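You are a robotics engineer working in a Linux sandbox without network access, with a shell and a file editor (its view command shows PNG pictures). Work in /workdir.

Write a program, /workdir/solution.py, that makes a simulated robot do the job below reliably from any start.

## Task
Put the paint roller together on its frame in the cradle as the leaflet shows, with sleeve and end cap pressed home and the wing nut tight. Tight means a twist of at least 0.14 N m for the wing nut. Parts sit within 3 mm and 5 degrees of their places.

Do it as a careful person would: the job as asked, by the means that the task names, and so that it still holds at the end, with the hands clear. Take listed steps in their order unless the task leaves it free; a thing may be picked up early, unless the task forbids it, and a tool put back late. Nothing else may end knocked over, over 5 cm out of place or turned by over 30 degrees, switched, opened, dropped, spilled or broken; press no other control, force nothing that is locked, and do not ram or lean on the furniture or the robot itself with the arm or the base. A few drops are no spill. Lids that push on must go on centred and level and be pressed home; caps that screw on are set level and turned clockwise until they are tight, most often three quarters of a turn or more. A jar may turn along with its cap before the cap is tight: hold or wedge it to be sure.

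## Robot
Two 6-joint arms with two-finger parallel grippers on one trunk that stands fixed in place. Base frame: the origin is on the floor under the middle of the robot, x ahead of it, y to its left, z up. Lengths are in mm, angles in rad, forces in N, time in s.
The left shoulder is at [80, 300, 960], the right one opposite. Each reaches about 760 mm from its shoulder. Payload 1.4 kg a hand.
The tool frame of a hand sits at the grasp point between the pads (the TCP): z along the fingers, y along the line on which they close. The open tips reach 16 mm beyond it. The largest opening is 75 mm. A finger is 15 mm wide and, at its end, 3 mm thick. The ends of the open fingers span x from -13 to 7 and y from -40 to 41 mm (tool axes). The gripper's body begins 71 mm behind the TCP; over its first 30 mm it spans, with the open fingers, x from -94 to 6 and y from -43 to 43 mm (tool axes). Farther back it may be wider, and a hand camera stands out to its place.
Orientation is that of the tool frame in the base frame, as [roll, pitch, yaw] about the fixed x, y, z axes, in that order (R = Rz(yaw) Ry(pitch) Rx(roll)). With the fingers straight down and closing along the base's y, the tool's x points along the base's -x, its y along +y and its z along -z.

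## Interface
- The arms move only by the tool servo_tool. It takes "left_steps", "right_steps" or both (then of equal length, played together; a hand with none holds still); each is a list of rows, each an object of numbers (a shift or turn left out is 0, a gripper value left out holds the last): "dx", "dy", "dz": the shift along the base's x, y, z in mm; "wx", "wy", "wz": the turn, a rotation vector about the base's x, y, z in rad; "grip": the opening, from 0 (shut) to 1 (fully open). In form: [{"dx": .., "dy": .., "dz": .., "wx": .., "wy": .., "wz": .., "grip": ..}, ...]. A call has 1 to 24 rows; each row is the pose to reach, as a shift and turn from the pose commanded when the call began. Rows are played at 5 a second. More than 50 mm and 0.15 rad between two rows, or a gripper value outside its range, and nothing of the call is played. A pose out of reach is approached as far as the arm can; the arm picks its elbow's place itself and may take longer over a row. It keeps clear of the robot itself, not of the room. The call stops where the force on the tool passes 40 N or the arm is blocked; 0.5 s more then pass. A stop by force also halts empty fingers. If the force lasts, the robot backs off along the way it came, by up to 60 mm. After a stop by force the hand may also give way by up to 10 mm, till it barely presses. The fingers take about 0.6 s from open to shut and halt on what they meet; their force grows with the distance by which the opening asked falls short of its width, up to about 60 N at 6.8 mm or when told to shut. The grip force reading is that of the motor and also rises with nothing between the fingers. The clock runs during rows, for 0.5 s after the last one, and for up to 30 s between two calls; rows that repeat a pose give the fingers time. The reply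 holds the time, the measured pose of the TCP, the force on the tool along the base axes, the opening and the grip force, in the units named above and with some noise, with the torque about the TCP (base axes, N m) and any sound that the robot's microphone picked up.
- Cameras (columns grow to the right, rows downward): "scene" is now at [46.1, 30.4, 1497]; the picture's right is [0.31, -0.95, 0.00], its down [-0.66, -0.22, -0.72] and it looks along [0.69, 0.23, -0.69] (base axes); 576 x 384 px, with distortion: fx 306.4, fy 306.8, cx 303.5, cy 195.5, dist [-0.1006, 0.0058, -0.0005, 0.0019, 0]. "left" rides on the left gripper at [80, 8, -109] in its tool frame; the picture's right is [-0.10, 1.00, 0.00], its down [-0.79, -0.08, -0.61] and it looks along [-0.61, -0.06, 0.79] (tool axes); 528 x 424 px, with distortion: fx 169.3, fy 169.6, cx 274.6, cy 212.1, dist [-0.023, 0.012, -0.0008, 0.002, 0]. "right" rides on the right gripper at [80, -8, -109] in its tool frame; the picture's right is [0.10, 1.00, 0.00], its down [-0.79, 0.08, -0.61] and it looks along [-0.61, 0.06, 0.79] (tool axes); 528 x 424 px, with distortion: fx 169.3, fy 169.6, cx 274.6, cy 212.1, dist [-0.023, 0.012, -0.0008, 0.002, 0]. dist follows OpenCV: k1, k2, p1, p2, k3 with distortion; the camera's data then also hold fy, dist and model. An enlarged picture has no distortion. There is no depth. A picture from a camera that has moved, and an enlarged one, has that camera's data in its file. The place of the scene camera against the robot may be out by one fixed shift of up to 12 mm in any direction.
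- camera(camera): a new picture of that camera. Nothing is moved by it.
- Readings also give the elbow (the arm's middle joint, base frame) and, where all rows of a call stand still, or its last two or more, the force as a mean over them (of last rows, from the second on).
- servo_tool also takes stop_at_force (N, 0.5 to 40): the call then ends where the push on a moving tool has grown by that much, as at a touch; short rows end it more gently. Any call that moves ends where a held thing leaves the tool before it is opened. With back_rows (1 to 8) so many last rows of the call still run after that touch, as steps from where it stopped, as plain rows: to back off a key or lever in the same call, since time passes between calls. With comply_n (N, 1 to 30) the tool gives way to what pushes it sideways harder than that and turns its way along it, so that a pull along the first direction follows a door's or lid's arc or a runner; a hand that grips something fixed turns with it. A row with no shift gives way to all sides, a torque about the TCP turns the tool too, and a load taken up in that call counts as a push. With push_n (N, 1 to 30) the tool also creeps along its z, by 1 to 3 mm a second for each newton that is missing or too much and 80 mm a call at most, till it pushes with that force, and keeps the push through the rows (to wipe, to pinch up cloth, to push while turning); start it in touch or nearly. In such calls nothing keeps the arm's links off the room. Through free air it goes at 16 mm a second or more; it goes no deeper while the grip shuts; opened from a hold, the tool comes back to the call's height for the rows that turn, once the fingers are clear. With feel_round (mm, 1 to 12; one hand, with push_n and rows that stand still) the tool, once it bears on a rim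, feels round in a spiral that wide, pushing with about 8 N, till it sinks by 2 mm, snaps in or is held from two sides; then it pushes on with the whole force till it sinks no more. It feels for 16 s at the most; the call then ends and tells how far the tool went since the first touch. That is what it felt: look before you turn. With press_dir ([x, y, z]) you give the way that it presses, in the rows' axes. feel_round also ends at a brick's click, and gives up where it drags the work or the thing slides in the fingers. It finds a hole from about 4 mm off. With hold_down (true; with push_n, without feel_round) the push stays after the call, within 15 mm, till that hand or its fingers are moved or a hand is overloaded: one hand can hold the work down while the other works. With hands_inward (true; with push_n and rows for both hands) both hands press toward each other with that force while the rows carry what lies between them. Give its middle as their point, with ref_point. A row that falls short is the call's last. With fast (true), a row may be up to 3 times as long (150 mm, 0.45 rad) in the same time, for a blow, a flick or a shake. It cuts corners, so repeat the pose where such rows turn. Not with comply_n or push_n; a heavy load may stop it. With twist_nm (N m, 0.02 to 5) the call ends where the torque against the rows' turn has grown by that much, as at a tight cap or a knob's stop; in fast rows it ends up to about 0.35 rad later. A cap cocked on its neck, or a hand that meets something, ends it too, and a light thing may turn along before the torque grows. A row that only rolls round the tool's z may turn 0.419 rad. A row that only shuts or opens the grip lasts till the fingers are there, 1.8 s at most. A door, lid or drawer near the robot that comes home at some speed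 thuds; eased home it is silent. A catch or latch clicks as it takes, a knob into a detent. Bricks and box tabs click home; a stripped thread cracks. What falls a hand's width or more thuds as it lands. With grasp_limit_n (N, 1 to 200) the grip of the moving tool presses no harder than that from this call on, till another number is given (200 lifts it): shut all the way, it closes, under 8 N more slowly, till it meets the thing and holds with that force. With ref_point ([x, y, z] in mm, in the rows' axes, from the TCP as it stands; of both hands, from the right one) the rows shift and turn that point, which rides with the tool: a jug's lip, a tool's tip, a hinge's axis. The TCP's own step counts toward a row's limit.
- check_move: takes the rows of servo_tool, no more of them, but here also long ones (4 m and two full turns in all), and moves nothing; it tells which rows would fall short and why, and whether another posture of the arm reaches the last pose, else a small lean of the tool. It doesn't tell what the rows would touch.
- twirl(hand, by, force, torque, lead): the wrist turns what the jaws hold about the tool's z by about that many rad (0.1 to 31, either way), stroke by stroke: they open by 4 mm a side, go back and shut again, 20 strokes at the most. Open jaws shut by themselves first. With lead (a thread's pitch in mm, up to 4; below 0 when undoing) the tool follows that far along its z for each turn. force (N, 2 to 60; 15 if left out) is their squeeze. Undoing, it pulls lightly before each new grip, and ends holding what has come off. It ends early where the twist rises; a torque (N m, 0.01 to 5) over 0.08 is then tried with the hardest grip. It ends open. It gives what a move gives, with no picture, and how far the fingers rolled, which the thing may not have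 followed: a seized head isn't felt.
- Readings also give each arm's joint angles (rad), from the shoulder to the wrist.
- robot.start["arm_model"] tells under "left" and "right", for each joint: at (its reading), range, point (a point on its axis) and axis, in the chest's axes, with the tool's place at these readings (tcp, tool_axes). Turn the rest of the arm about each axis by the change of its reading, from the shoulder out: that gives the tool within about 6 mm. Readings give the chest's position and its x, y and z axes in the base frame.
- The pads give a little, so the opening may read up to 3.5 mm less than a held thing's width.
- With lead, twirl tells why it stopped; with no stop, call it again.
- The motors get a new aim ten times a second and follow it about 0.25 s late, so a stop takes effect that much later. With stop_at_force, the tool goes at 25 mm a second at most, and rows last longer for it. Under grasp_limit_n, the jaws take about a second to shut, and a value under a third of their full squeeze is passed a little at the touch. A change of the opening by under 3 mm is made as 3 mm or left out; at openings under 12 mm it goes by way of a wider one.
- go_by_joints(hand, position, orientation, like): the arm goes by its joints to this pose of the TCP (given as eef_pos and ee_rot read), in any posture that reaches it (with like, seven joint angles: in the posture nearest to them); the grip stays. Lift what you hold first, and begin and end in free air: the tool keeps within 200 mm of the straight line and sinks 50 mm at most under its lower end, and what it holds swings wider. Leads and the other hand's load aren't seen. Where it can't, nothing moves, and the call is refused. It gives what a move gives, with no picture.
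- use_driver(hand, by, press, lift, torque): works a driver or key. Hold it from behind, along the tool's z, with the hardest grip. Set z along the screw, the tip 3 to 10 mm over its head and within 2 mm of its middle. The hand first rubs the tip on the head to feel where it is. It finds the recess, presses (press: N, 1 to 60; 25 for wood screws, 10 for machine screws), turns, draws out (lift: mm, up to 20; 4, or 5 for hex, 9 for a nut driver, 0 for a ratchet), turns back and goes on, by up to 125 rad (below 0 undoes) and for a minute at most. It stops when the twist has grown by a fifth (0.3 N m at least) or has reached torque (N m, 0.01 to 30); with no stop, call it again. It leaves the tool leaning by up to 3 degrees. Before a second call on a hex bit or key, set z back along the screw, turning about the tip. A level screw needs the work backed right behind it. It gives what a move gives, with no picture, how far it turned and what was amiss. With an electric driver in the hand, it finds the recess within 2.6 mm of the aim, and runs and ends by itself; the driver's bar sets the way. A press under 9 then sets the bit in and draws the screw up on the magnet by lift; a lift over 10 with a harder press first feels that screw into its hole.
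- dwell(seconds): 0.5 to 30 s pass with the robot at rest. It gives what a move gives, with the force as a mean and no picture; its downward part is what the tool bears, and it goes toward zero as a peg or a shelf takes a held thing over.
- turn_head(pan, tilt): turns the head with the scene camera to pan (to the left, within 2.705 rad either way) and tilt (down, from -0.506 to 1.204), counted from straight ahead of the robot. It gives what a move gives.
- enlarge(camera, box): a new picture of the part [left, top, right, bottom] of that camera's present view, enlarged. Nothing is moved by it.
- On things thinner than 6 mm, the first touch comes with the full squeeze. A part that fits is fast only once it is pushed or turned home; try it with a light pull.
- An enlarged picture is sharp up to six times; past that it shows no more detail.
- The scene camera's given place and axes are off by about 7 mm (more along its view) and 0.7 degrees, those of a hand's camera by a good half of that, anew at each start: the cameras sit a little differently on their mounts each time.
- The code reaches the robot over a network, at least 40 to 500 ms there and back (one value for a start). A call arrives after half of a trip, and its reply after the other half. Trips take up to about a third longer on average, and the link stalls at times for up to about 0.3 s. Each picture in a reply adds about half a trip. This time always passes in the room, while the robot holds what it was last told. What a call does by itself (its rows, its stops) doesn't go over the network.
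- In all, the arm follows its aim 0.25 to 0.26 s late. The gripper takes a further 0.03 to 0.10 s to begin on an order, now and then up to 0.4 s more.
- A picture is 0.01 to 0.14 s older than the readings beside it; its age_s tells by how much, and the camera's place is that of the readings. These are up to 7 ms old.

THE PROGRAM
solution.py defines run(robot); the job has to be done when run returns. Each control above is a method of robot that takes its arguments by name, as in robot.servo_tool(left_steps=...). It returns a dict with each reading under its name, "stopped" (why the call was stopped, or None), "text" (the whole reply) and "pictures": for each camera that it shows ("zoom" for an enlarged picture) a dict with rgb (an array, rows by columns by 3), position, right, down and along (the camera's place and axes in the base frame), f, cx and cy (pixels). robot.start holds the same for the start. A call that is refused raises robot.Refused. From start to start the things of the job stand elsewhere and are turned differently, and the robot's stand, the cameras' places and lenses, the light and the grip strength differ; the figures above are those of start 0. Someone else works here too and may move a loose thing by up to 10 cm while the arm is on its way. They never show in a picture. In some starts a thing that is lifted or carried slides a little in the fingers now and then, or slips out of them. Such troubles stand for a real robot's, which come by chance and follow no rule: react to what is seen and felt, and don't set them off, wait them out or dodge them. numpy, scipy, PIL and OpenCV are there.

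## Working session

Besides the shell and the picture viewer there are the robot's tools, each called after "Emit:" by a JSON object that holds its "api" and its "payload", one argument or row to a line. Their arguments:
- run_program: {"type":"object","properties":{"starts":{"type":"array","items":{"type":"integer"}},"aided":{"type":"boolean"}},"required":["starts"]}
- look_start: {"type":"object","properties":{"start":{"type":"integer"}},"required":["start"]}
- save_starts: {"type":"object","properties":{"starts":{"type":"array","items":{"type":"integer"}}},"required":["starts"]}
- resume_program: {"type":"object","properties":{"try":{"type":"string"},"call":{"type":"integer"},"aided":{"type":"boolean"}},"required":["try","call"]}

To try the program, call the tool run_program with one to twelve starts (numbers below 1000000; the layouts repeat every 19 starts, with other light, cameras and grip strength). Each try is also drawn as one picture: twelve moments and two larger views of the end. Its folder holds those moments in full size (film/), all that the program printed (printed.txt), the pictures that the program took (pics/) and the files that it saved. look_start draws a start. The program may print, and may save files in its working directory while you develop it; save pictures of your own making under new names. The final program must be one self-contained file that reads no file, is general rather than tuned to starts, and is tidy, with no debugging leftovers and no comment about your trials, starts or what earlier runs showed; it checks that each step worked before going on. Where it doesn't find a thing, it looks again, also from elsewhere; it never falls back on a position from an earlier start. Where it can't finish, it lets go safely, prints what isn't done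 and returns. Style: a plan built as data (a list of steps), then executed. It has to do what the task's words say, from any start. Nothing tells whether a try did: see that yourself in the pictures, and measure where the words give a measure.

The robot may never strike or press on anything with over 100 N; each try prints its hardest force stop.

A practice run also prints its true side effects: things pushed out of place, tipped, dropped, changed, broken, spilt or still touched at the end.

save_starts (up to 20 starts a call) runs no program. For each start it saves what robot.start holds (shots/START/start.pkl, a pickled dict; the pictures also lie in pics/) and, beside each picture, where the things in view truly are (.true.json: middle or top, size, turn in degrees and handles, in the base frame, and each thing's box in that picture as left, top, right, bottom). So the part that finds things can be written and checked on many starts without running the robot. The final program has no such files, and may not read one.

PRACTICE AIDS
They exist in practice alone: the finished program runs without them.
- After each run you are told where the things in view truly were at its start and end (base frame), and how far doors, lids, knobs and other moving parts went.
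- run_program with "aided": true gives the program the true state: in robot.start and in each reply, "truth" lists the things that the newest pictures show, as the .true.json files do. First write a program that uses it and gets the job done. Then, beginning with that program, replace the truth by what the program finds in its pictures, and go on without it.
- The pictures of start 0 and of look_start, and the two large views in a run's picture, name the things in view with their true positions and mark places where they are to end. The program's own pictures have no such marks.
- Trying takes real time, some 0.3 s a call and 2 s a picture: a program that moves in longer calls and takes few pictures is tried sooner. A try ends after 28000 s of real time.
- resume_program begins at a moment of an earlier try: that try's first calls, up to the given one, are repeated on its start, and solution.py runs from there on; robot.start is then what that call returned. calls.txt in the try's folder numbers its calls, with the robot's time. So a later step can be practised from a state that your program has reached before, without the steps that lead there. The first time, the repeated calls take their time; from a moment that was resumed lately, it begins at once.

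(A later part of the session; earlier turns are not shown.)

```bash
cd /workdir && cat src/p4_arm.py src/p5_world.py
```

```text
# ----------------------------------------------------------------------------------------- arms

class Trouble(Exception):
    """A step didn't go as it should."""


class Stopped(Trouble):
    """An arm met resistance and didn't follow its aim."""


def hinge(axis, angles, shift=(0, 0, 0)):
    """The poses of a shift followed by turns about the x, y or z axis (0, 1 or 2)."""
    T = np.tile(pose(shift), np.shape(angles) + (1, 1))
    i, j = (axis + 1) % 3, (axis + 2) % 3
    T[..., i, i] = T[..., j, j] = np.cos(angles)
    T[..., j, i], T[..., i, j] = np.sin(angles), -np.sin(angles)
    return T


class Arm:
    """An arm's kinematics and its moves, which allow for the friction of the soft joints.

    The joint angles q are the shoulder's yaw, three pitches from upright, and the wrist's yaw and roll.
    """

    USED = [0, 1, 3, 4, 5, 6]
    AXES = [2, 1, 1, 1, 0, 2]
    FRICTION = np.array([6, 20, 16, 22, 11, 12]) * 1e-3     # the lead of the aim at which a joint slips
    STIFFNESS = np.array([80, 80, 80, 10, 10, 10]) * 1e3     # N mm per rad of lead
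    OPENING = 75.0

    def __init__(self, robot, hand):
        self.robot, self.hand = robot, hand
        model = robot.start["arm_model"][hand]
        chest = pose(robot.start["chest position"], np.array(robot.start["chest axes"]).T)
        points = apply(chest, model["point"])[self.USED]
        axes = unit(np.array(model["axis"])[self.USED] @ chest[:3, :3].T)
        tool = chest @ pose(model["tcp"], rot(rotvec(np.array(model["tool_axes"]).T)))
        wrist = points[5] + axes[5] * ((points[4] - points[5]) @ axes[5])
        self.base = np.r_[points[0, :2], points[1, 2]]
        self.lengths = np.linalg.norm(np.diff([self.base, *points[1:4], wrist], axis=0), axis=1)
        self.tail = -apply(inv(tool), wrist)
        q = self.solve(tool)
        sign = np.sign([link[:3, i] @ axis for link, i, axis in zip(self.links(q), self.AXES, axes)])
        travel = (np.array(model["range"]).T - model["at"])[:, self.USED]
        self.low, self.high = np.sort(q + sign * travel, axis=0)
        self.low[2] = max(self.low[2], 0.2)
        self.kick = np.tile(1.3 * self.FRICTION, (2, 1))
        self.q, self.travel = q, np.zeros(6)
        self.read(robot.start)
        self.aim, self.astray = self.q, True

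    def links(self, q):
        """The poses of the six links and of the tool."""
        shifts = [self.base, X * self.lengths[0], *np.outer(self.lengths[1:], Z), 0 * Z]
        frames = [np.eye(4)]
        for i, (axis, shift) in enumerate(zip(self.AXES, shifts)):
            frames.append(frames[-1] @ hinge(axis, q[..., i], shift))
        return frames[1:] + [frames[-1] @ pose(self.tail)]

    def tool(self, q):
        return self.links(q)[-1]

    def solve(self, T):
        """The joint angles for tool poses; NaN where they are beyond the arm's length."""
        offside, upper, fore, short = self.lengths
        wrist = T[..., :3, 3] - T[..., :3, :3] @ self.tail - self.base
        yaw = np.arctan2(wrist[..., 1], wrist[..., 0])
        M = hinge(2, -yaw) @ T
        pitch = np.arctan2(M[..., 0, 2], M[..., 2, 2]) % (2 * np.pi)
        out = np.hypot(wrist[..., 0], wrist[..., 1]) - offside - short * np.sin(pitch)
        up = wrist[..., 2] - short * np.cos(pitch)
        bend = (out ** 2 + up ** 2 - upper ** 2 - fore ** 2) / (2 * upper * fore)
        elbow = np.arccos(np.where(np.abs(bend) < 1, bend, np.nan))
        shoulder = np.arctan2(out, up) - np.arctan2(fore * np.sin(elbow), upper + fore * np.cos(elbow))
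        return np.stack([yaw, shoulder, elbow, pitch - shoulder - elbow,
                         -np.arcsin(np.clip(M[..., 1, 2], -1, 1)), np.arctan2(M[..., 1, 0], M[..., 1, 1])], -1)

    def leeway(self, q):
        """How far the joints are from their nearest limit; negative out of reach."""
        return np.nan_to_num(np.minimum(q - self.low, self.high - q).min(-1), nan=-1)

    def jacobian(self, q, point):
        """The shift of a point of the tool and the tool's turn for each joint, in base axes."""
        *links, tool = self.links(q)
        axes = np.array([link[:3, i] for link, i in zip(links, self.AXES)])
        levers = apply(tool, point) - np.array([link[:3, 3] for link in links])
        return np.vstack([np.cross(axes, levers).T, axes.T])

    def arrive(self, tool):
        q = self.solve(tool)
        self.q, self.travel = q, self.travel + np.maximum(np.abs(q - self.q) - 0.0005, 0)

    def read(self, reply):
        axes = Rotation.from_euler("xyz", reply[self.hand + "_ee_rot"]).as_matrix()
        self.arrive(pose(reply[self.hand + "_eef_pos"], axes))
        self.readings = list(reply[self.hand + "_joint angles"])
        self.width, self.squeeze = reply[self.hand + "_width"], reply[self.hand + "_finger_force"]
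        self.twist = reply[self.hand + "_ft_torque"][2]

    def synchronise(self):
        """Commands the present pose outright if the aim isn't known exactly, as after a stop.  For free air only."""
        if self.astray:
            T = self.tool(self.q)
            self.aim, self.astray = self.q, False
            self.read(self.robot.go_by_joints(hand=self.hand, position=T[:3, 3].tolist(), like=self.readings,
                                              orientation=Rotation.from_matrix(T[:3, :3]).as_euler("xyz").tolist()))

    def stride(self, path):
        """The length of each step along a path of joint angles, in units of the longest row."""
        T = self.tool(path)
        turned = np.arccos(np.clip(((T[1:, :3, :3] * T[:-1, :3, :3]).sum((1, 2)) - 1) / 2, -1, 1))
        return np.maximum(np.linalg.norm(np.diff(T[:, :3, 3], axis=0), axis=1) / 50, turned / 0.15)

    def play(self, aims, width=None, **options):
        """Sends aims for the joints as rows, with the fingers' opening."""
        aims = np.vstack([self.aim, np.clip(aims, self.low + 0.02, self.high - 0.02)])
        strides = self.stride(aims) / (3 if options.get("fast") else 1)
        aims = np.vstack([np.linspace(a, b, 2 + int(1.1 * n))[1:] for a, b, n in zip(aims, aims[1:], strides)])
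        grip = {} if width is None else {"grip": float(np.clip(width / self.OPENING, 0, 1))}
        for first in range(0, len(aims), 24):
            start, rows = self.tool(self.aim), []
            for self.aim in aims[first:first + 24]:
                T = self.tool(self.aim)
                step = np.r_[T[:3, 3] - start[:3, 3], rotvec(T[:3, :3] @ start[:3, :3].T)]
                rows.append(dict(zip(("dx", "dy", "dz", "wx", "wy", "wz"), step.tolist()), **grip))
            reply = self.robot.servo_tool(**{self.hand + "_steps": rows}, **options)
            self.read(reply)
            if reply["stopped"]:
                self.aim, self.astray = self.q, True
                raise Stopped(reply["stopped"])

    def follow(self, path, pace=0.7, width=None, rest=1):
        """Moves along a path of joint angles, the aims leading by the friction.  Pace 1 is the fastest."""
        path = np.vstack([self.q, path])
        path = np.vstack([path[:1]] + [np.linspace(a, b, 5)[1:] for a, b in zip(path, path[1:])])
        along = np.r_[0, np.cumsum(self.stride(path) + 1e-9)]
        rows = int(np.ceil(1.25 * along[-1] / pace)) + 1
        speeds = np.minimum(np.minimum(np.arange(rows) + 1, rows - np.arange(rows) - 0.5), 2.5)
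        marks = np.r_[0, np.cumsum(speeds)] / speeds.sum() * along[-1]
        aims = np.stack([np.interp(marks, along, joint) for joint in path.T], 1)
        steps, lead = np.diff(aims, axis=0), np.zeros(6)
        for aim, step in zip(aims[1:], steps):
            lead = np.clip(lead + 3 * step, -0.75 * self.FRICTION, 0.75 * self.FRICTION)
            aim += lead
        self.play(np.vstack([aims[1:], aims[[-1] * rest]]), width)

    def fingers(self, width, rows=2, **options):
        self.play([self.q] * rows, width, **options)

    def grip(self, squeeze):
        """Shuts the fingers till they hold with a force, or move no more."""
        for _ in range(5):
            before = self.width
            self.fingers(0, rows=6, grasp_limit_n=squeeze)
            if self.squeeze > 0.7 * squeeze or before - self.width < 1:
                break

    def push(self, force, point):
        """A short, firm push with a point of the tool, each joint led by its share of the force."""
        start = self.q
        lead = force @ self.jacobian(start, point)[:3] / self.STIFFNESS
        lead += np.clip(10 * lead, -0.7 * self.FRICTION, 0.7 * self.FRICTION)
        with contextlib.suppress(Stopped):
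            self.play(start + np.outer([0.5, 1, 1, 1, 0.5, 0], lead), fast=True)

    def jog(self, step):
        """Moves the stuck joints by a few mrad with a short kick, and learns how hard a kick each needs."""
        start, way = self.q, (step > 0).astype(int)
        need = self.kick[way, range(6)]
        self.play([start + np.sign(step) * need + 1.5 * step, start + 0.5 * step, start + 0.5 * step])
        short = np.sign(step) * (step - (self.q - start))
        stuck = (step != 0) & (np.abs(self.q - start) < 0.0004)
        need = need + np.clip(0.7 * short, -0.15 * self.FRICTION, 0.2 * self.FRICTION) + 0.1 * self.FRICTION * stuck
        self.kick[way, range(6)] = np.clip(need, 0.4 * self.FRICTION, 3.5 * self.FRICTION)

    def miss(self, goal, point, tolerance):
        """How far a point of the tool and its turn are from the goal's, in units of six tolerances."""
        return norm(self.jacobian(goal, point) @ (goal - self.q) / tolerance)

    def settle(self, goal, point, tolerance, tries=12):
        """Jogs till a point of the tool and its turn are as at the goal, within six tolerances."""
        coarseness = np.array([4, 3, 3, 2.5, 1, 1.5]) * 1e-3
        J = self.jacobian(goal, point) / np.array(tolerance)[:, None]
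        for _ in range(tries):
            miss = J @ (goal - self.q)
            if norm(miss) < 1:
                break
            options = []
            for used in itertools.product((False, True), repeat=6):
                step, used = np.zeros(6), np.array(used)
                step[used] = np.linalg.lstsq(J[:, used], miss, rcond=None)[0]
                scatter = np.linalg.norm(J, axis=0) * used * (0.5 * coarseness + 0.25 * np.abs(step))
                options.append((norm(np.r_[miss - J @ step, scatter]) + 1e3 * (not used.any()), tuple(step)))
            self.jog(np.array(min(options)[1]))


# ---------------------------------------------------------------------------------------- world

class World:
    """What is known of the things, cameras and arms: poses in a tree, with one covariance of all errors.

    An arm stands a little off its place.  Its joints have lasting offsets, sag under their load,
    and have a play that changes whenever they move.
    """

    NAMES = [hand + what for hand in HANDS for what in (" base", " offset", " sag", " play", "", " camera")]
    NAMES += ["scene camera", *SOLIDS, "stack"]
    OFFSET = np.array([25, 25, 30, 50, 35, 40]) * 1e-3
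    SAG = np.array([0, 5, 7, 15, 15, 0]) * 1e-3
    PLAY = np.array([3.5, 1, 1, 1.5, 2, 2.5]) * 1e-3
    WANDER = 0.002

    def __init__(self, robot):
        self.robot, self.arms = robot, {hand: Arm(robot, hand) for hand in HANDS}
        self.blocks = {name: slice(6 * i, 6 * i + 6) for i, name in enumerate(self.NAMES)}
        self.cov = np.zeros((6 * len(self.NAMES),) * 2)
        self.values, self.parents, self.mounts, self.grasps, self.table = {}, {}, {}, {}, None
        self.lenses = {camera: Picture(camera, data) for camera, data in robot.start["pictures"].items()}
        for hand, arm in self.arms.items():
            self.mounts[hand] = inv(arm.tool(arm.q)) @ self.lenses[hand].reported
            self.put(hand + " base", None, np.eye(4), [15] * 3 + [0.015] * 3, arm.base)
            self.put(hand, hand + " base", np.eye(4), [1.5] * 3 + [0.005] * 3)
            self.put(hand + " camera", hand, self.mounts[hand], [4] * 3 + [0.007] * 3)
            for what, spread in ((" offset", self.OFFSET), (" sag", self.SAG), (" play", self.PLAY)):
                self.values[hand + what] = np.zeros(6)
                self.loosen(hand + what, spread)
            # For all that, the fingertips are read to within some millimetres.
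            J = self.between(None, hand)[1][:3]
            self.cov -= self.cov @ J.T @ np.linalg.solve(J @ self.cov @ J.T + 10 ** 2 * np.eye(3), J @ self.cov)

    def loosen(self, name, spread, axes=np.eye(4)):
        """Adds uncertainty, with the six spreads given along axes in the thing's own frame."""
        noise = adjoint(axes) * spread
        self.cov[self.blocks[name], self.blocks[name]] += noise @ noise.T

    def forget(self, name):
        self.cov[self.blocks[name]] = self.cov[:, self.blocks[name]] = 0
        self.values.pop(name, None)
        self.parents.pop(name, None)

    def put(self, name, parent, T, spread, about=(0, 0, 0)):
        """Sets a thing at pose T in its parent's frame, with spreads along the parent's axes about a point."""
        self.forget(name)
        self.values[name], self.parents[name] = T, parent
        self.loosen(name, spread, pose(about, T[:3, :3].T))

    @contextlib.contextmanager
    def supposing(self):
        """Undoes whatever is put meanwhile."""
        before = self.cov.copy(), dict(self.values), dict(self.parents)
        try:
            yield
        finally:
            self.cov, self.values, self.parents = before

    def children(self, parent):
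        return [name for name in PARTS if name in self.parents and self.parents[name] == parent]

    def error(self, hand, q):
        """The true joint angles less those read, and the levers on which the joints sag."""
        levers = self.arms[hand].jacobian(q, -100 * Z)[2] / 150
        return self.values[hand + " offset"] + self.values[hand + " play"] + self.values[hand + " sag"] * levers, levers

    def chain(self, name):
        """A thing's pose in the base frame, and its twist there for each of the errors."""
        if name is None:
            return np.eye(4), np.zeros((6, len(self.cov)))
        T, J = self.chain(self.parents[name])
        if name in HANDS:
            arm = self.arms[name]
            error, levers = self.error(name, arm.q)
            tool = arm.tool(arm.q + error)
            screws = adjoint(T) @ arm.jacobian(arm.q + error, inv(tool)[:3, 3])
            J[:, self.blocks[name + " offset"]] = J[:, self.blocks[name + " play"]] = screws
            J[:, self.blocks[name + " sag"]] = screws * levers
            T = T @ tool
        T = T @ self.values[name]
        J[:, self.blocks[name]] = adjoint(T)
        return T, J

    def joints(self, hand, T):
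        """The joint readings at which the tool is truly at poses T (near one another, for the sag)."""
        q = self.arms[hand].solve(inv(self.values[hand + " base"]) @ T @ inv(self.values[hand]))
        return q - self.error(hand, np.nan_to_num(q.reshape(-1, 6)[-1]))[0]

    def place(self, name):
        return self.chain(name)[0]

    def between(self, viewer, name):
        """A thing's pose in another's frame, and its nudge for each of the errors."""
        (A, JA), (B, JB) = self.chain(viewer), self.chain(name)
        return inv(A) @ B, adjoint(inv(B)) @ (JB - JA)

    def age(self):
        """Lets the joints' errors change with how far the joints have moved."""
        for hand, arm in self.arms.items():
            keep, block = np.exp(-arm.travel / 0.005), self.blocks[hand + " play"]
            self.values[hand + " play"] *= keep
            self.cov[block] *= keep[:, None]
            self.cov[:, block] *= keep
            self.loosen(hand + " play", self.PLAY * np.sqrt(1 - keep ** 2))
            self.loosen(hand + " offset", self.WANDER * np.sqrt(np.full(6, arm.travel.max())))
            arm.travel = np.zeros(6)

    def learn(self, viewer, name, seen, information, pull):
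        """The filter's update, iterated, for a thing seen at a pose in the viewer's frame."""
        before, change = dict(self.values), np.zeros(len(self.cov))
        for _ in range(3):
            T, J = self.between(viewer, name)
            gain = self.cov @ J.T @ np.linalg.inv(np.eye(6) + information @ J @ self.cov @ J.T)
            change = gain @ (pull + information @ (J @ change - offset(seen, T)))
            for key, value in before.items():
                step = change[self.blocks[key]]
                self.values[key] = value @ nudge(step) if value.ndim == 2 else value + step
        self.cov -= gain @ information @ J @ self.cov
        self.cov = (self.cov + self.cov.T) / 2

    def turn_head(self, pan, tilt):
        self.robot.turn_head(pan=pan, tilt=tilt)
        picture = self.shoot("scene")
        self.put("scene camera", None, picture.reported, [10] * 3 + [0.012] * 3)
        return picture

    def shoot(self, camera, points=None, margin=12):
        """A new picture: the camera's whole view, or enlarged round some points."""
        if points is None:
            data = self.robot.camera(camera=camera)["pictures"][camera]
        else:
            lens = self.lenses[camera]
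            pixels = lens.project(apply(inv(self.place(camera + " camera")), points))
            low, high = pixels.min(0) - margin, pixels.max(0) + margin
            half = np.clip(np.max((high - low) / lens.size), 1 / 6, 0.8) * lens.size / 2
            middle = np.clip((low + high) / 2, half, lens.size - half)
            corners = np.r_[middle - half, middle + half].round().astype(int).tolist()
            data = self.robot.enlarge(camera=camera, box=corners)["pictures"]["zoom"]
        picture = Picture(camera, data)
        if camera in HANDS:
            self.arms[camera].arrive(picture.reported @ inv(self.mounts[camera]))
        self.age()
        return picture

    def seated(self):
        """The round parts that are at their places on the axle."""
        return [name for name in self.children("axle")
                if abs(self.values[name][2, 3] - PARTS[name].seat) < 2 and not PARTS[name].winged]

    def solid(self, name):
        if name == "stack":
            return assembly(*self.seated())
        return gripper(round(self.arms[name].width, 1)) if name in HANDS else SOLIDS[name]

    def limbs(self, hand, q):
        """The solids of an arm with their true poses at joint readings q, the fingers last."""
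        arm = self.arms[hand]
        links = [self.values[hand + " base"] @ link for link in arm.links(q + self.error(hand, arm.q)[0])]
        links[-1] = links[-1] @ self.values[hand]
        return [(solid, links[i]) for i, solid in LIMBS.items()] + [(self.solid(hand), links[-1])]

    def screens(self, camera, name=None):
        """The solids that may hide a thing from a camera, each with its pose there and a margin."""
        own = ["axle", *self.seated()] if name == "stack" else [name]
        found = [(SOLIDS[other], self.place(other), 0.7) for other in SOLIDS if other in self.values and other not in own]
        for hand, arm in self.arms.items():
            *limbs, (fingers, T) = self.limbs(hand, arm.q)
            found += [(BLIND, T, 0)] + [(*limb, 0) for limb in limbs if hand != camera]
            found += [(fingers, T, 0.5 if hand == camera else 2)] * (hand != name)
        back = inv(self.place(camera + " camera"))
        return [(solid, back @ T, margin) for solid, T, margin in found]

    def match(self, picture, name, guesses):
        """The best fit of a thing in a picture, from among guesses of its place as put() takes them."""
        others, trials = self.screens(picture.camera, name), []
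        for guess in guesses:
            if guess:
                self.put(name, *guess)
            T, J = self.between(picture.camera + " camera", name)
            cov, outline = J @ self.cov @ J.T, Outline(picture, self.solid(name), T, others, most=100)
            if len(outline) >= 15:
                trials += [(score, first, guess, T, cov) for score, first in outline.search(cov)]
        best = None
        for _, first, guess, T, cov in sorted(trials, key=lambda trial: -trial[0])[:3 + len(guesses) // 8]:
            fit = Fit(picture, self.solid(name), T, cov, others, first)
            fit.name, fit.guess = name, guess
            best = fit if best is None or fit.merit > best.merit else best
        return best

    def accept(self, fit):
        if fit.guess:
            self.put(fit.name, *fit.guess)
        self.learn(fit.outline.picture.camera + " camera", fit.name, fit.outline.T, fit.information, fit.pull)

    def see(self, picture, name, guesses=(None,), least=0.45):
        """Fits a thing in a picture and learns from it.  Tells whether it is there; None if it can't be in view."""
        with self.supposing():
            fit = self.match(picture, name, guesses)
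        if fit is None or fit.merit == -np.inf:
            return None
        if fit.merit >= least:
            self.accept(fit)
        return bool(fit.merit >= least)

    def look(self, camera, name, **options):
        """Takes an enlarged picture of a thing and fits it there."""
        return self.see(self.shoot(camera, apply(self.place(name), self.solid(name).corners)), name, **options)
```

```bash
cd /workdir && cat src/p6_survey.py src/p7_planning.py
```

```text
# --------------------------------------------------------------------------------------- survey

ON_TABLE = [0.3, 0.003, 0.003]      # spreads of the height and the lean of a thing that rests on the table


def blobs(mask, weights=1):
    """The pixels of each patch of a mask, the stoutest first."""
    labels = cv2.connectedComponents(mask.astype(np.uint8))[1]
    depth = weights * cv2.distanceTransform(mask.astype(np.uint8), cv2.DIST_L2, 3)
    bulk = np.bincount(labels.ravel(), depth.ravel() ** 3) / np.bincount(labels.ravel()) ** 0.5
    return [np.argwhere(labels == i)[:, ::-1] for i in 1 + np.argsort(-bulk[1:])[:10]]


def opened(mask, size=5):
    """A mask without its thin streaks and with its cracks filled."""
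    disc = cv2.getStructuringElement(cv2.MORPH_ELLIPSE, (size, size))
    return cv2.morphologyEx(cv2.morphologyEx(mask.astype(np.uint8), cv2.MORPH_OPEN, disc), cv2.MORPH_CLOSE, disc)


def cast(world, picture, pixels, height):
    """Where the rays through some pixels meet a level plane."""
    K = np.array([[picture.f[0], 0, picture.c[0]], [0, picture.f[1], picture.c[1]], Z])
    flat = cv2.undistortPoints(np.array(pixels, float).reshape(-1, 1, 2), K, picture.dist)[:, 0]
    T = world.place(picture.camera + " camera")
    rays = np.c_[flat, np.ones(len(flat))] @ T[:3, :3].T
    return T[:3, 3] + rays * (height - T[2, 3]) / np.minimum(rays[:, 2:], -0.05)


def shadow(picture, T, pieces, margin=0):
    """The mask of the pixels that convex pieces at pose T (camera axes) cover."""
    mask = np.zeros(picture.size[::-1], np.uint8)
    for piece in pieces:
        points = apply(T, piece)
        if points[:, 2].max() > 0:
            hull = cv2.convexHull(picture.project(points).round().astype(np.int32))
            cv2.fillConvexPoly(mask, hull, 1)
    return cv2.dilate(mask, np.ones((2 * margin + 1,) * 2, np.uint8)) > 0


def find_cradle(world, picture):
    """Fits the cradle, which the frame's red handle gives away, and the axle."""
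    red, green, blue = picture.smooth.transpose(2, 0, 1)
    middle = HANDLE.mean(0)
    for blob in blobs(red > 1.9 * np.maximum(green, blue) + 10)[:4]:
        points = cast(world, picture, blob, TABLE + middle[2])
        centre = points.mean(0)
        along = np.linalg.eigh(np.cov(points[:, :2].T) + np.eye(2))[1][:, 1]
        places = [pose(centre, rot(Z * np.arctan2(-way * along[0], way * along[1]))) @ pose(-middle) for way in (1, -1)]
        guesses = [(None, T, [12, 12, 0, 0, 0, 0.08], middle) for T in places]
        zoom = world.shoot("scene", np.vstack([apply(T, SOLIDS["cradle"].corners) for T in places]))
        if world.see(zoom, "cradle", guesses):
            world.put("axle", "cradle", np.eye(4), [0.5, 0.5, 0.2, 0.008, 0.008, 0], Z * COLLAR)
            zoom = world.shoot("scene", apply(world.place("axle"), np.vstack([SOLIDS["cradle"].corners, Z * AXLE_TOP])))
            return world.see(zoom, "cradle") and world.see(zoom, "axle")
    return False


def tint(colours):
    logs = np.log(colours + 8)
    return logs - logs.mean(-1, keepdims=True)


def find_table(world, picture):
    """The table's extent, from the patch that is as blue as the top round the cradle."""
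    ring = apply(world.place("cradle"), lathe((130, 0), (170, 0)) - Y * 80)
    pixels = picture.project(apply(inv(world.place("scene camera")), ring))
    top = np.percentile(tint(picture.colours(pixels[None])) @ (Z - X), 75)
    points = cast(world, picture, blobs(opened(tint(picture.smooth) @ (Z - X) > top - 0.12))[0], TABLE)
    world.table = np.percentile(points[:, :2], [0.1, 99.9], axis=0)


def find_leaflet(world, picture):
    """Fits the leaflet's board, which stands somewhere behind the cradle."""
    xs = np.arange(world.place("cradle")[0, 3] + 60, world.table[1, 0] - 100, 50)
    ys = np.arange(world.table[0, 1] + 210, world.table[1, 1] - 190, 50)
    return world.see(picture, "leaflet", [(None, pose((x, y, TABLE)), [22, 22, 0, 0, 0.01, 0.12]) for x in xs for y in ys])


def oddities(world, picture, dismissed):
    """The patches of a picture that are on the table and aren't its top or anything known."""
    back = inv(world.place(picture.camera + " camera"))
    top = box(*(world.table + [[8], [-8]]).T, [TABLE])
    free = shadow(picture, back, [np.linspace(top[:2], top[2:], 9).reshape(-1, 3)])
    for solid, T, _ in world.screens(picture.camera):
        free &= ~shadow(picture, T, solid.pieces, 2 if solid in SOLIDS.values() else 10)
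    if not free.any():
        return []
    plain = np.where(free[..., None], picture.rgb, np.median(picture.rgb[free], axis=0)).astype(np.uint8)
    ground = cv2.medianBlur(plain, 61).astype(np.float32)
    lighter = np.log((picture.smooth.sum(2) + 24) / (ground.sum(2) + 24))
    tinted = np.linalg.norm(tint(picture.smooth) - tint(ground), axis=2)
    odd = tinted + 0.4 * np.maximum(lighter, -lighter - 0.3) > 0.13
    chipped = (tinted > 0.24) & (tinted < 0.6) & (lighter > 0)      # where the top's paint is off
    for points in dismissed:
        free &= ~shadow(picture, back, [points], 2)
    return blobs(opened(odd & free), 1 - 0.7 * chipped)


def resting(name, where, spread):
    """Guesses of how a part rests on the table, with its middle on the ray that where(height) follows."""
    part, guesses = PARTS[name], []
    for T, period in part.rests():
        middle = apply(T, Z * part.height / 2)
        spot = where(TABLE + middle[2]) - middle
        for yaw in np.arange(0, period, np.pi / 8) if period else [0]:
            guesses.append((None, pose(spot, rot(Z * yaw)) @ T, [spread, spread, *ON_TABLE, 0.15 * (period > 0)],
                            Z * part.height / 2))
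    return guesses


def identify(world, picture, blob, names):
    """Takes a close look at a patch, and keeps the one of these parts that fits it best."""
    def where(height):
        return cast(world, picture, blob.mean(0), height)[0]

    points = cast(world, picture, blob, TABLE)
    size = norm(np.ptp(points, axis=0))
    zoom = world.shoot(picture.camera, where(TABLE + 15) + box(*[(-45, 45)] * 2, [0]))
    fits = []
    for name in names:
        if size < 3.5 * norm(np.ptp(SOLIDS[name].corners, axis=0)):
            fit = world.match(zoom, name, resting(name, where, 4 + 0.06 * size))
            world.forget(name)
            if fit is not None and fit.merit > 0.6 - 0.15 * PARTS[name].winged and fit.colour() in PARTS[name].colours:
                fits.append(fit)
    if fits:
        world.accept(max(fits, key=lambda fit: fit.merit))
    return bool(fits)


def find_parts(world, picture, names, patience=10):
    """Searches a picture of the table for those of these parts whose place isn't known."""
    dismissed = []
    while len(dismissed) < patience and (missing := [name for name in names if name not in world.values]):
        patches = oddities(world, picture, dismissed)
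        if not patches:
            break
        if not identify(world, picture, patches[0], missing):
            dismissed.append(cast(world, picture, patches[0], TABLE))
    return all(name in world.values for name in names)


# ------------------------------------------------------------------------------------- planning

HOVER = 60.0                                    # the straight way down to a grasp and up from it
SPAN = PARTS[NUT].holds[0].opening              # of the fingers while they swing round the wing nut
TIP = np.array([6.3, 0, 16])                    # between the fingertips' corners, lowest when the tool leans
TRUNK = Solid(box((-150, 130), (-380, 380), (0, 900)), spacing=500)


def other(hand):
    return HANDS[1 - HANDS.index(hand)]


def lifted(T, heights):
    """Pose T raised by each of some heights."""
    return np.array([pose(Z * height) @ T for height in heights])


def clearance(world, hand, qs, width=None, ignore=()):
    """For each row of joint readings, how far the arm and what it holds are from everything else.

    The fingertips may come 5 mm nearer to the table.  Its left and far edges count as walls, and
    its right edge as the start of higher furniture with tall things at the back.
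    """
    (front, right), (back, left) = world.table
    *limbs, (fingers, tool) = world.limbs(hand, np.array(qs))
    carried = [(SOLIDS[name], tool @ world.values[name], 12) for name in world.children(hand) if name not in ignore]
    body = [(fingers if width is None else gripper(width), tool, 8), (*limbs[-1], 15), *carried]
    body += [(*limb, 40) for limb in limbs[:-1]]
    clouds = [solid.dots(spacing) @ T[:, :3, :3].transpose(0, 2, 1) + T[:, None, :3, 3] for solid, T, spacing in body]
    points = np.concatenate(clouds, axis=1)
    x, y, z = np.moveaxis(points, -1, 0)
    gaps = np.min([z - TABLE + 5 * (np.arange(z.shape[1]) < clouds[0].shape[1]), left - y, back - x,
                   np.maximum(np.maximum(y - right, front - 30 - x), z - TABLE - 180),
                   np.maximum(y - right, front + 280 - x)], axis=0)
    things = [(SOLIDS[name], world.place(name)) for name in SOLIDS
              if name in world.values and name not in ignore and world.parents[name] != hand]
    things += [] if other(hand) in ignore else world.limbs(other(hand), world.arms[other(hand)].q)
    for solid, T in things + [(TRUNK, np.eye(4))]:
        corners = apply(T, solid.corners)
        (x0, y0, z0), (x1, y1, z1) = corners.min(0) - 60, corners.max(0) + 60
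        near = (x > x0) & (x < x1) & (y > y0) & (y < y1) & (z > z0) & (z < z1)
        gaps[near] = np.minimum(gaps[near], solid.gap(apply(inv(T), points[near])))
    return np.minimum(gaps.min(1), 60)


def route(world, hand, goal, width=None):
    """Joint readings that lead clear of everything to a goal, by way of a point above if need be."""
    arm, rng = world.arms[hand], np.random.default_rng(0)
    width = max(arm.width, width or 0)
    ends = np.array([arm.q, goal])
    slack = clearance(world, hand, ends, round(width, 1)) - 2

    def clear(path):
        path = np.vstack([np.linspace(a, b, 3 + int(3 * n)) for a, b, n in zip(path, path[1:], arm.stride(path))])
        way = np.r_[0, np.cumsum(arm.stride(path))]
        need = np.minimum(np.minimum(slack[0] + 8 * way, slack[1] + 8 * (way[-1] - way)), 25)
        return all((clearance(world, hand, path[i::4], round(width, 1)) >= need[i::4]).all() for i in range(min(4, len(path))))

    if clear(ends):
        return ends[1:]
    vias = ends[0] + rng.uniform(0, 1, (1500, 2, 1)) * (ends[1] - ends[0]) + rng.normal(0, 0.3, (1500, 2, 6))
    vias[:1000, 1] = vias[:1000, 0]
    vias = vias[arm.leeway(vias).min(1) > 0.05]
    paths = [np.vstack([ends[0], via, ends[1]]) for via in vias]
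    paths.sort(key=lambda path: arm.stride(path).sum() + 3 * np.abs(np.diff(path, axis=0)).sum())
    for path in paths[:400]:
        if clearance(world, hand, path[1:3], round(width, 1)).min() > 25 and clear(path):
            return path[1:]
    raise Trouble(f"there is no clear way for the {hand} arm")


@dataclass(frozen=True)
class Grasp:
    """A way to hold a part: the hand, the hold, and the fingers' tilt about the line on which they close."""

    hand: str
    hold: Hold
    tilt: float

    def tool(self):
        """The tool's pose in the part's frame."""
        hold = self.hold
        pads = pose(hold.point, rot(X * hold.roll) @ lean(0, self.tilt))
        return pads @ pose((0.45 * hold.depth - 2.85, 0, hold.depth - 16))

    @property
    def before(self):
        """The tool's pose in the part's frame, before the fingers come in along its axis."""
        return pose(Z * self.hold.entry) @ self.tool


def alike(name, T):
    """The poses in which a part is the same as at pose T."""
    part = PARTS[name]
    spun = T @ hinge(2, np.arange(0, 360, 180 if part.winged else 10) * DEG)
    return np.concatenate([spun, spun @ pose(Z * part.height) @ FLIP]) if part.reversible else spun


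def reaches(world, name, T):
    """For each grasp that gets at a part resting at pose T: its merit, and the part's pose to take it at."""
    found, places = {}, alike(name, T)
    for (hand, arm), (rank, hold) in itertools.product(world.arms.items(), enumerate(PARTS[name].holds)):
        options = [Grasp(hand, hold, tilt) for tilt in hold.tilts]
        tools = places[:, None] @ np.array([grasp.tool for grasp in options])
        outside = places[:, None] @ np.array([grasp.before for grasp in options])
        qs = np.array([world.joints(hand, tools)]
                      + [world.joints(hand, pose(Z * height) @ outside) for height in HOVER * np.array([0.1, 0.3, 0.65, 1])])
        leeway = np.minimum(arm.leeway(qs).min(0), arm.leeway(world.joints(hand, pose(Z * HOVER) @ tools)))
        floor = np.vstack([PALM.corners, gripper(hold.opening).corners + Z * -3])
        leeway[(tools[..., 2, :3] @ floor.T).min(-1) + tools[..., 2, 3] < TABLE + 2] = -1
        i, j = np.nonzero(leeway > 0.04)
        for first in range(0, len(i), 200):
            a, b = i[first:first + 200], j[first:first + 200]
            gaps = np.full(len(a), np.inf)
            for q in qs:
                if len(a):
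                    gaps = np.minimum(gaps, clearance(world, hand, q[a, b], hold.opening, (name, other(hand))))
                    a, b, gaps = a[gaps > 3], b[gaps > 3], gaps[gaps > 3]
            merits = np.minimum(leeway[a, b], 0.2) + np.minimum(gaps, 14) / 40 - 0.03 * np.abs(qs[0, a, b, 4:]).sum(1)
            merits -= 0.3 * np.abs(tools[a, b, 2, 1]) * (not hold.side) + 0.2 * (not hold.plain) + 0.02 * rank
            for place, k, merit in zip(places[a], b, merits):
                if merit > found.get(options[k], (-np.inf,))[0]:
                    found[options[k]] = merit, place
    return found


def ease(world, name):
    """The merit of the best grasp on a part where it is."""
    return max([merit for merit, _ in reaches(world, name, world.place(name)).values()], default=-1)


def in_the_way(world, name):
    """The neighbour without which a hand could get at a part."""
    for neighbour in world.children(None):
        if neighbour != name and norm(world.between(name, neighbour)[0][:3, 3]) < 250:
            with world.supposing():
                world.forget(neighbour)
                if ease(world, name) > 0:
                    return neighbour
    raise Trouble(f"no hand can get at the {name}")


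def mounting(world, name, grasp):
    """How a grasp puts a part on the axle: the merit, the heading, and the lowest height that the hand can go to."""
    if not grasp.hold.plain or not 20 * DEG < grasp.tilt < 120 * DEG:
        return None
    part, arm = PARTS[name], world.arms[grasp.hand]
    headings = np.arange(-90, 91, 5) * DEG
    heights = np.r_[part.seat + np.array([0, 3, 7, 12, 18, 26, 36]), AXLE_TOP, AXLE_TOP + 30]
    qs = world.joints(grasp.hand, world.place("axle") @ hinge(2, headings)[:, None] @ lifted(grasp.tool, heights))
    leeway = arm.leeway(qs).min(1)
    merits = np.minimum(leeway, 0.2) - 0.1 * np.abs(qs[:, -1, 4:]).sum(1)
    best = None
    for i in sorted(np.flatnonzero(leeway > 0.05), key=lambda i: -merits[i])[:9:2]:
        gaps = clearance(world, grasp.hand, qs[i], part.width + 14, (name, *HANDS))
        free = np.minimum.accumulate(gaps[::-1])[::-1] > 2.5
        if free[:7].any():
            low = heights[np.argmax(free)]
            merit = merits[i] - 0.004 * (low - part.seat) - 0.03 * part.holds.index(grasp.hold)
            best = (merit, headings[i], low) if best is None or merit > best[0] else best
    return best


def poking(world, point, width, ignore):
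    """The hand and the tool's pose that set the fingertips' lower corners on a point as steeply as may be."""
    options = list(itertools.product(np.arange(-90, 91, 5) * DEG, np.arange(20, 71, 2.5) * DEG))
    tools = np.array([pose(point, lean(*option)) @ pose(-TIP) for option in options])
    found = []
    for hand, arm in world.arms.items():
        qs = world.joints(hand, tools)
        leeway = np.minimum(arm.leeway(qs), arm.leeway(world.joints(hand, pose(Z * 45) @ tools)))
        costs = np.array(options)[:, 1] + np.abs(qs[:, 4:]).sum(1) - 2 * np.minimum(leeway, 0.2)
        for i in sorted(np.flatnonzero(leeway > 0.06), key=lambda i: costs[i])[:20]:
            if clearance(world, hand, qs[[i]], width, (*ignore, *HANDS))[0] > 4:
                found.append((costs[i], hand, tools[i]))
    if not found:
        raise Trouble("no hand can get at the top of the axle")
    return min(found, key=lambda option: option[0])[1:]


def spanner(world, heading, tilt):
    """The tool's pose with the fingers on either side of the wing nut."""
    return world.place("axle") @ pose(Z * (world.values[NUT][2, 3] + 14), lean(heading, tilt)) @ pose(-4 * Z)


def swivel(world):
    """The hand and the tilt with which the fingers can swing widest round the wing nut, and the headings' range."""
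    headings, found = np.arange(-130, 131, 5) * DEG, []
    for hand, tilt in itertools.product(HANDS, np.array([60, 70, 80, 90]) * DEG):
        qs = world.joints(hand, np.array([spanner(world, heading, tilt) for heading in headings]))
        free = np.flatnonzero(world.arms[hand].leeway(qs) > 0.1)
        if len(free):
            free = free[clearance(world, hand, qs[free], SPAN, ("axle", *PARTS, *HANDS)) > 15]
        for span in np.split(headings[free], np.flatnonzero(np.diff(free) > 1) + 1):
            if len(span) > 20:
                spare = max(np.ptp(span) - 130 * DEG, 0) / 2
                found.append((np.ptp(span) - 2 * spare - 0.2 * tilt, hand, tilt, span[0] + spare, span[-1] - spare))
    if not found:
        raise Trouble(f"no hand has room to turn the {NUT}")
    return max(found)[1:]


def free_spots(world, name):
    """A few open places on the table before the cradle."""
    (front, right), (_, left) = world.table
    axle = world.place("axle")[:3, 3]
    spots = box(np.arange(front + 70, axle[0] - 80, 30), np.arange(right + 150, left - 150, 30), [TABLE + 10])
    gaps = np.min([SOLIDS[thing].gap(apply(inv(world.place(thing)), spots))
                   for thing in SOLIDS if thing in world.values and thing != name], axis=0)
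    merits, found = np.minimum(gaps, 120) - 0.1 * np.abs(spots[:, 1]) - 0.3 * np.abs(spots[:, 0] - 460), []
    while len(found) < 4 and merits.max() > -100:
        found.append(spots[np.argmax(merits)] - 10 * Z)
        merits[np.linalg.norm(spots - found[-1], axis=1) < 110] = -np.inf
    return found


def stagings(world, name):
    """Open places to set a part down, the best first: for each, what reaches() gives."""
    part = PARTS[name]
    for spot in free_spots(world, name):
        for rest, period in part.rests()[:2]:
            for yaw in np.arange(0, period, np.pi / 6) if period else [0]:
                puts = reaches(world, name, pose(spot, rot(Z * yaw)) @ rest)
                rolls = period and not part.winged
                yield {grasp: (merit - 0.15 * bool(rolls), place) for grasp, (merit, place) in puts.items()
                       if not grasp.hold.side or place[2, 2] > 0.9}


def choose(world, name, takes, aside=False):
    """The best of some grasps on a part, with a pose to set it down at for a better one if need be, or if it goes aside."""
    @functools.cache
    def fitness(grasp):
        way = mounting(world, name, grasp)
        return -np.inf if way is None else way[0]

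    plans = [] if aside else [(merit + fitness(grasp), grasp, None) for grasp, (merit, _) in takes.items()]
    enough = min(0.45, max([merit for merit, _ in takes.values()], default=-np.inf) + 0.1)
    places = stagings(world, name)
    while max([plan[0] for plan in plans], default=-np.inf) < enough and (puts := next(places, None)) is not None:
        onward = max([merit + fitness(grasp) for grasp, (merit, _) in puts.items()], default=-np.inf)
        for grasp in puts.keys() & takes.keys():
            merit = min(puts[grasp][0], takes[grasp][0]) + 0.15
            plans.append((min(merit, onward) - 0.05 if onward > -np.inf else merit - 1, grasp, puts[grasp][1]))
    merit, grasp, stage = max(plans, key=lambda plan: plan[0], default=(-np.inf, None, None))
    if merit == -np.inf:
        raise Trouble(f"no hand can get at the {name}")
    return grasp, stage


def vantages(world, hand, point, across=None):
    """Joint readings from which a hand's camera has a free view of a point: across a direction, else from above."""
    arm, eye = world.arms[hand], world.values[hand + " camera"][:3, 3]
    options = list(itertools.product(np.arange(-120, 121, 15) * DEG, np.arange(15, 76, 15) * DEG, (230, 300, 380)))
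    sights = np.array([lean(heading, np.pi / 2 - dip)[:, 2] for heading, dip, _ in options])
    axes = np.array([lean(heading, 78 * DEG - dip) for heading, dip, _ in options])
    eyes = point - sights * np.array(options)[:, 2:]
    qs = world.joints(hand, np.array([pose(p - R @ eye, R) for p, R in zip(eyes, axes)]))
    _, dips, distances = np.array(options).T
    merits = dips if across is None else -0.3 * dips - 1.5 * (sights @ across) ** 2
    merits = merits - distances / 600 - 0.1 * np.abs(qs[:, 4:]).sum(1)
    order = [i for i in np.argsort(-merits) if arm.leeway(qs[i]) > 0.08]
    screens = [(solid, inv(T)) for solid, T in world.limbs(other(hand), world.arms[other(hand)].q)[:-1]]
    screens += [(SOLIDS[name], inv(world.place(name))) for name in ("cradle", "leaflet") if name in world.values]
    return [qs[i] for i, gap in zip(order, clearance(world, hand, qs[order])) if gap > 45
            and not any(solid.hides(apply(T, eyes[i]), apply(T, [point]), 8 * (solid in LIMBS.values()))[0]
                        for solid, T in screens)]
```

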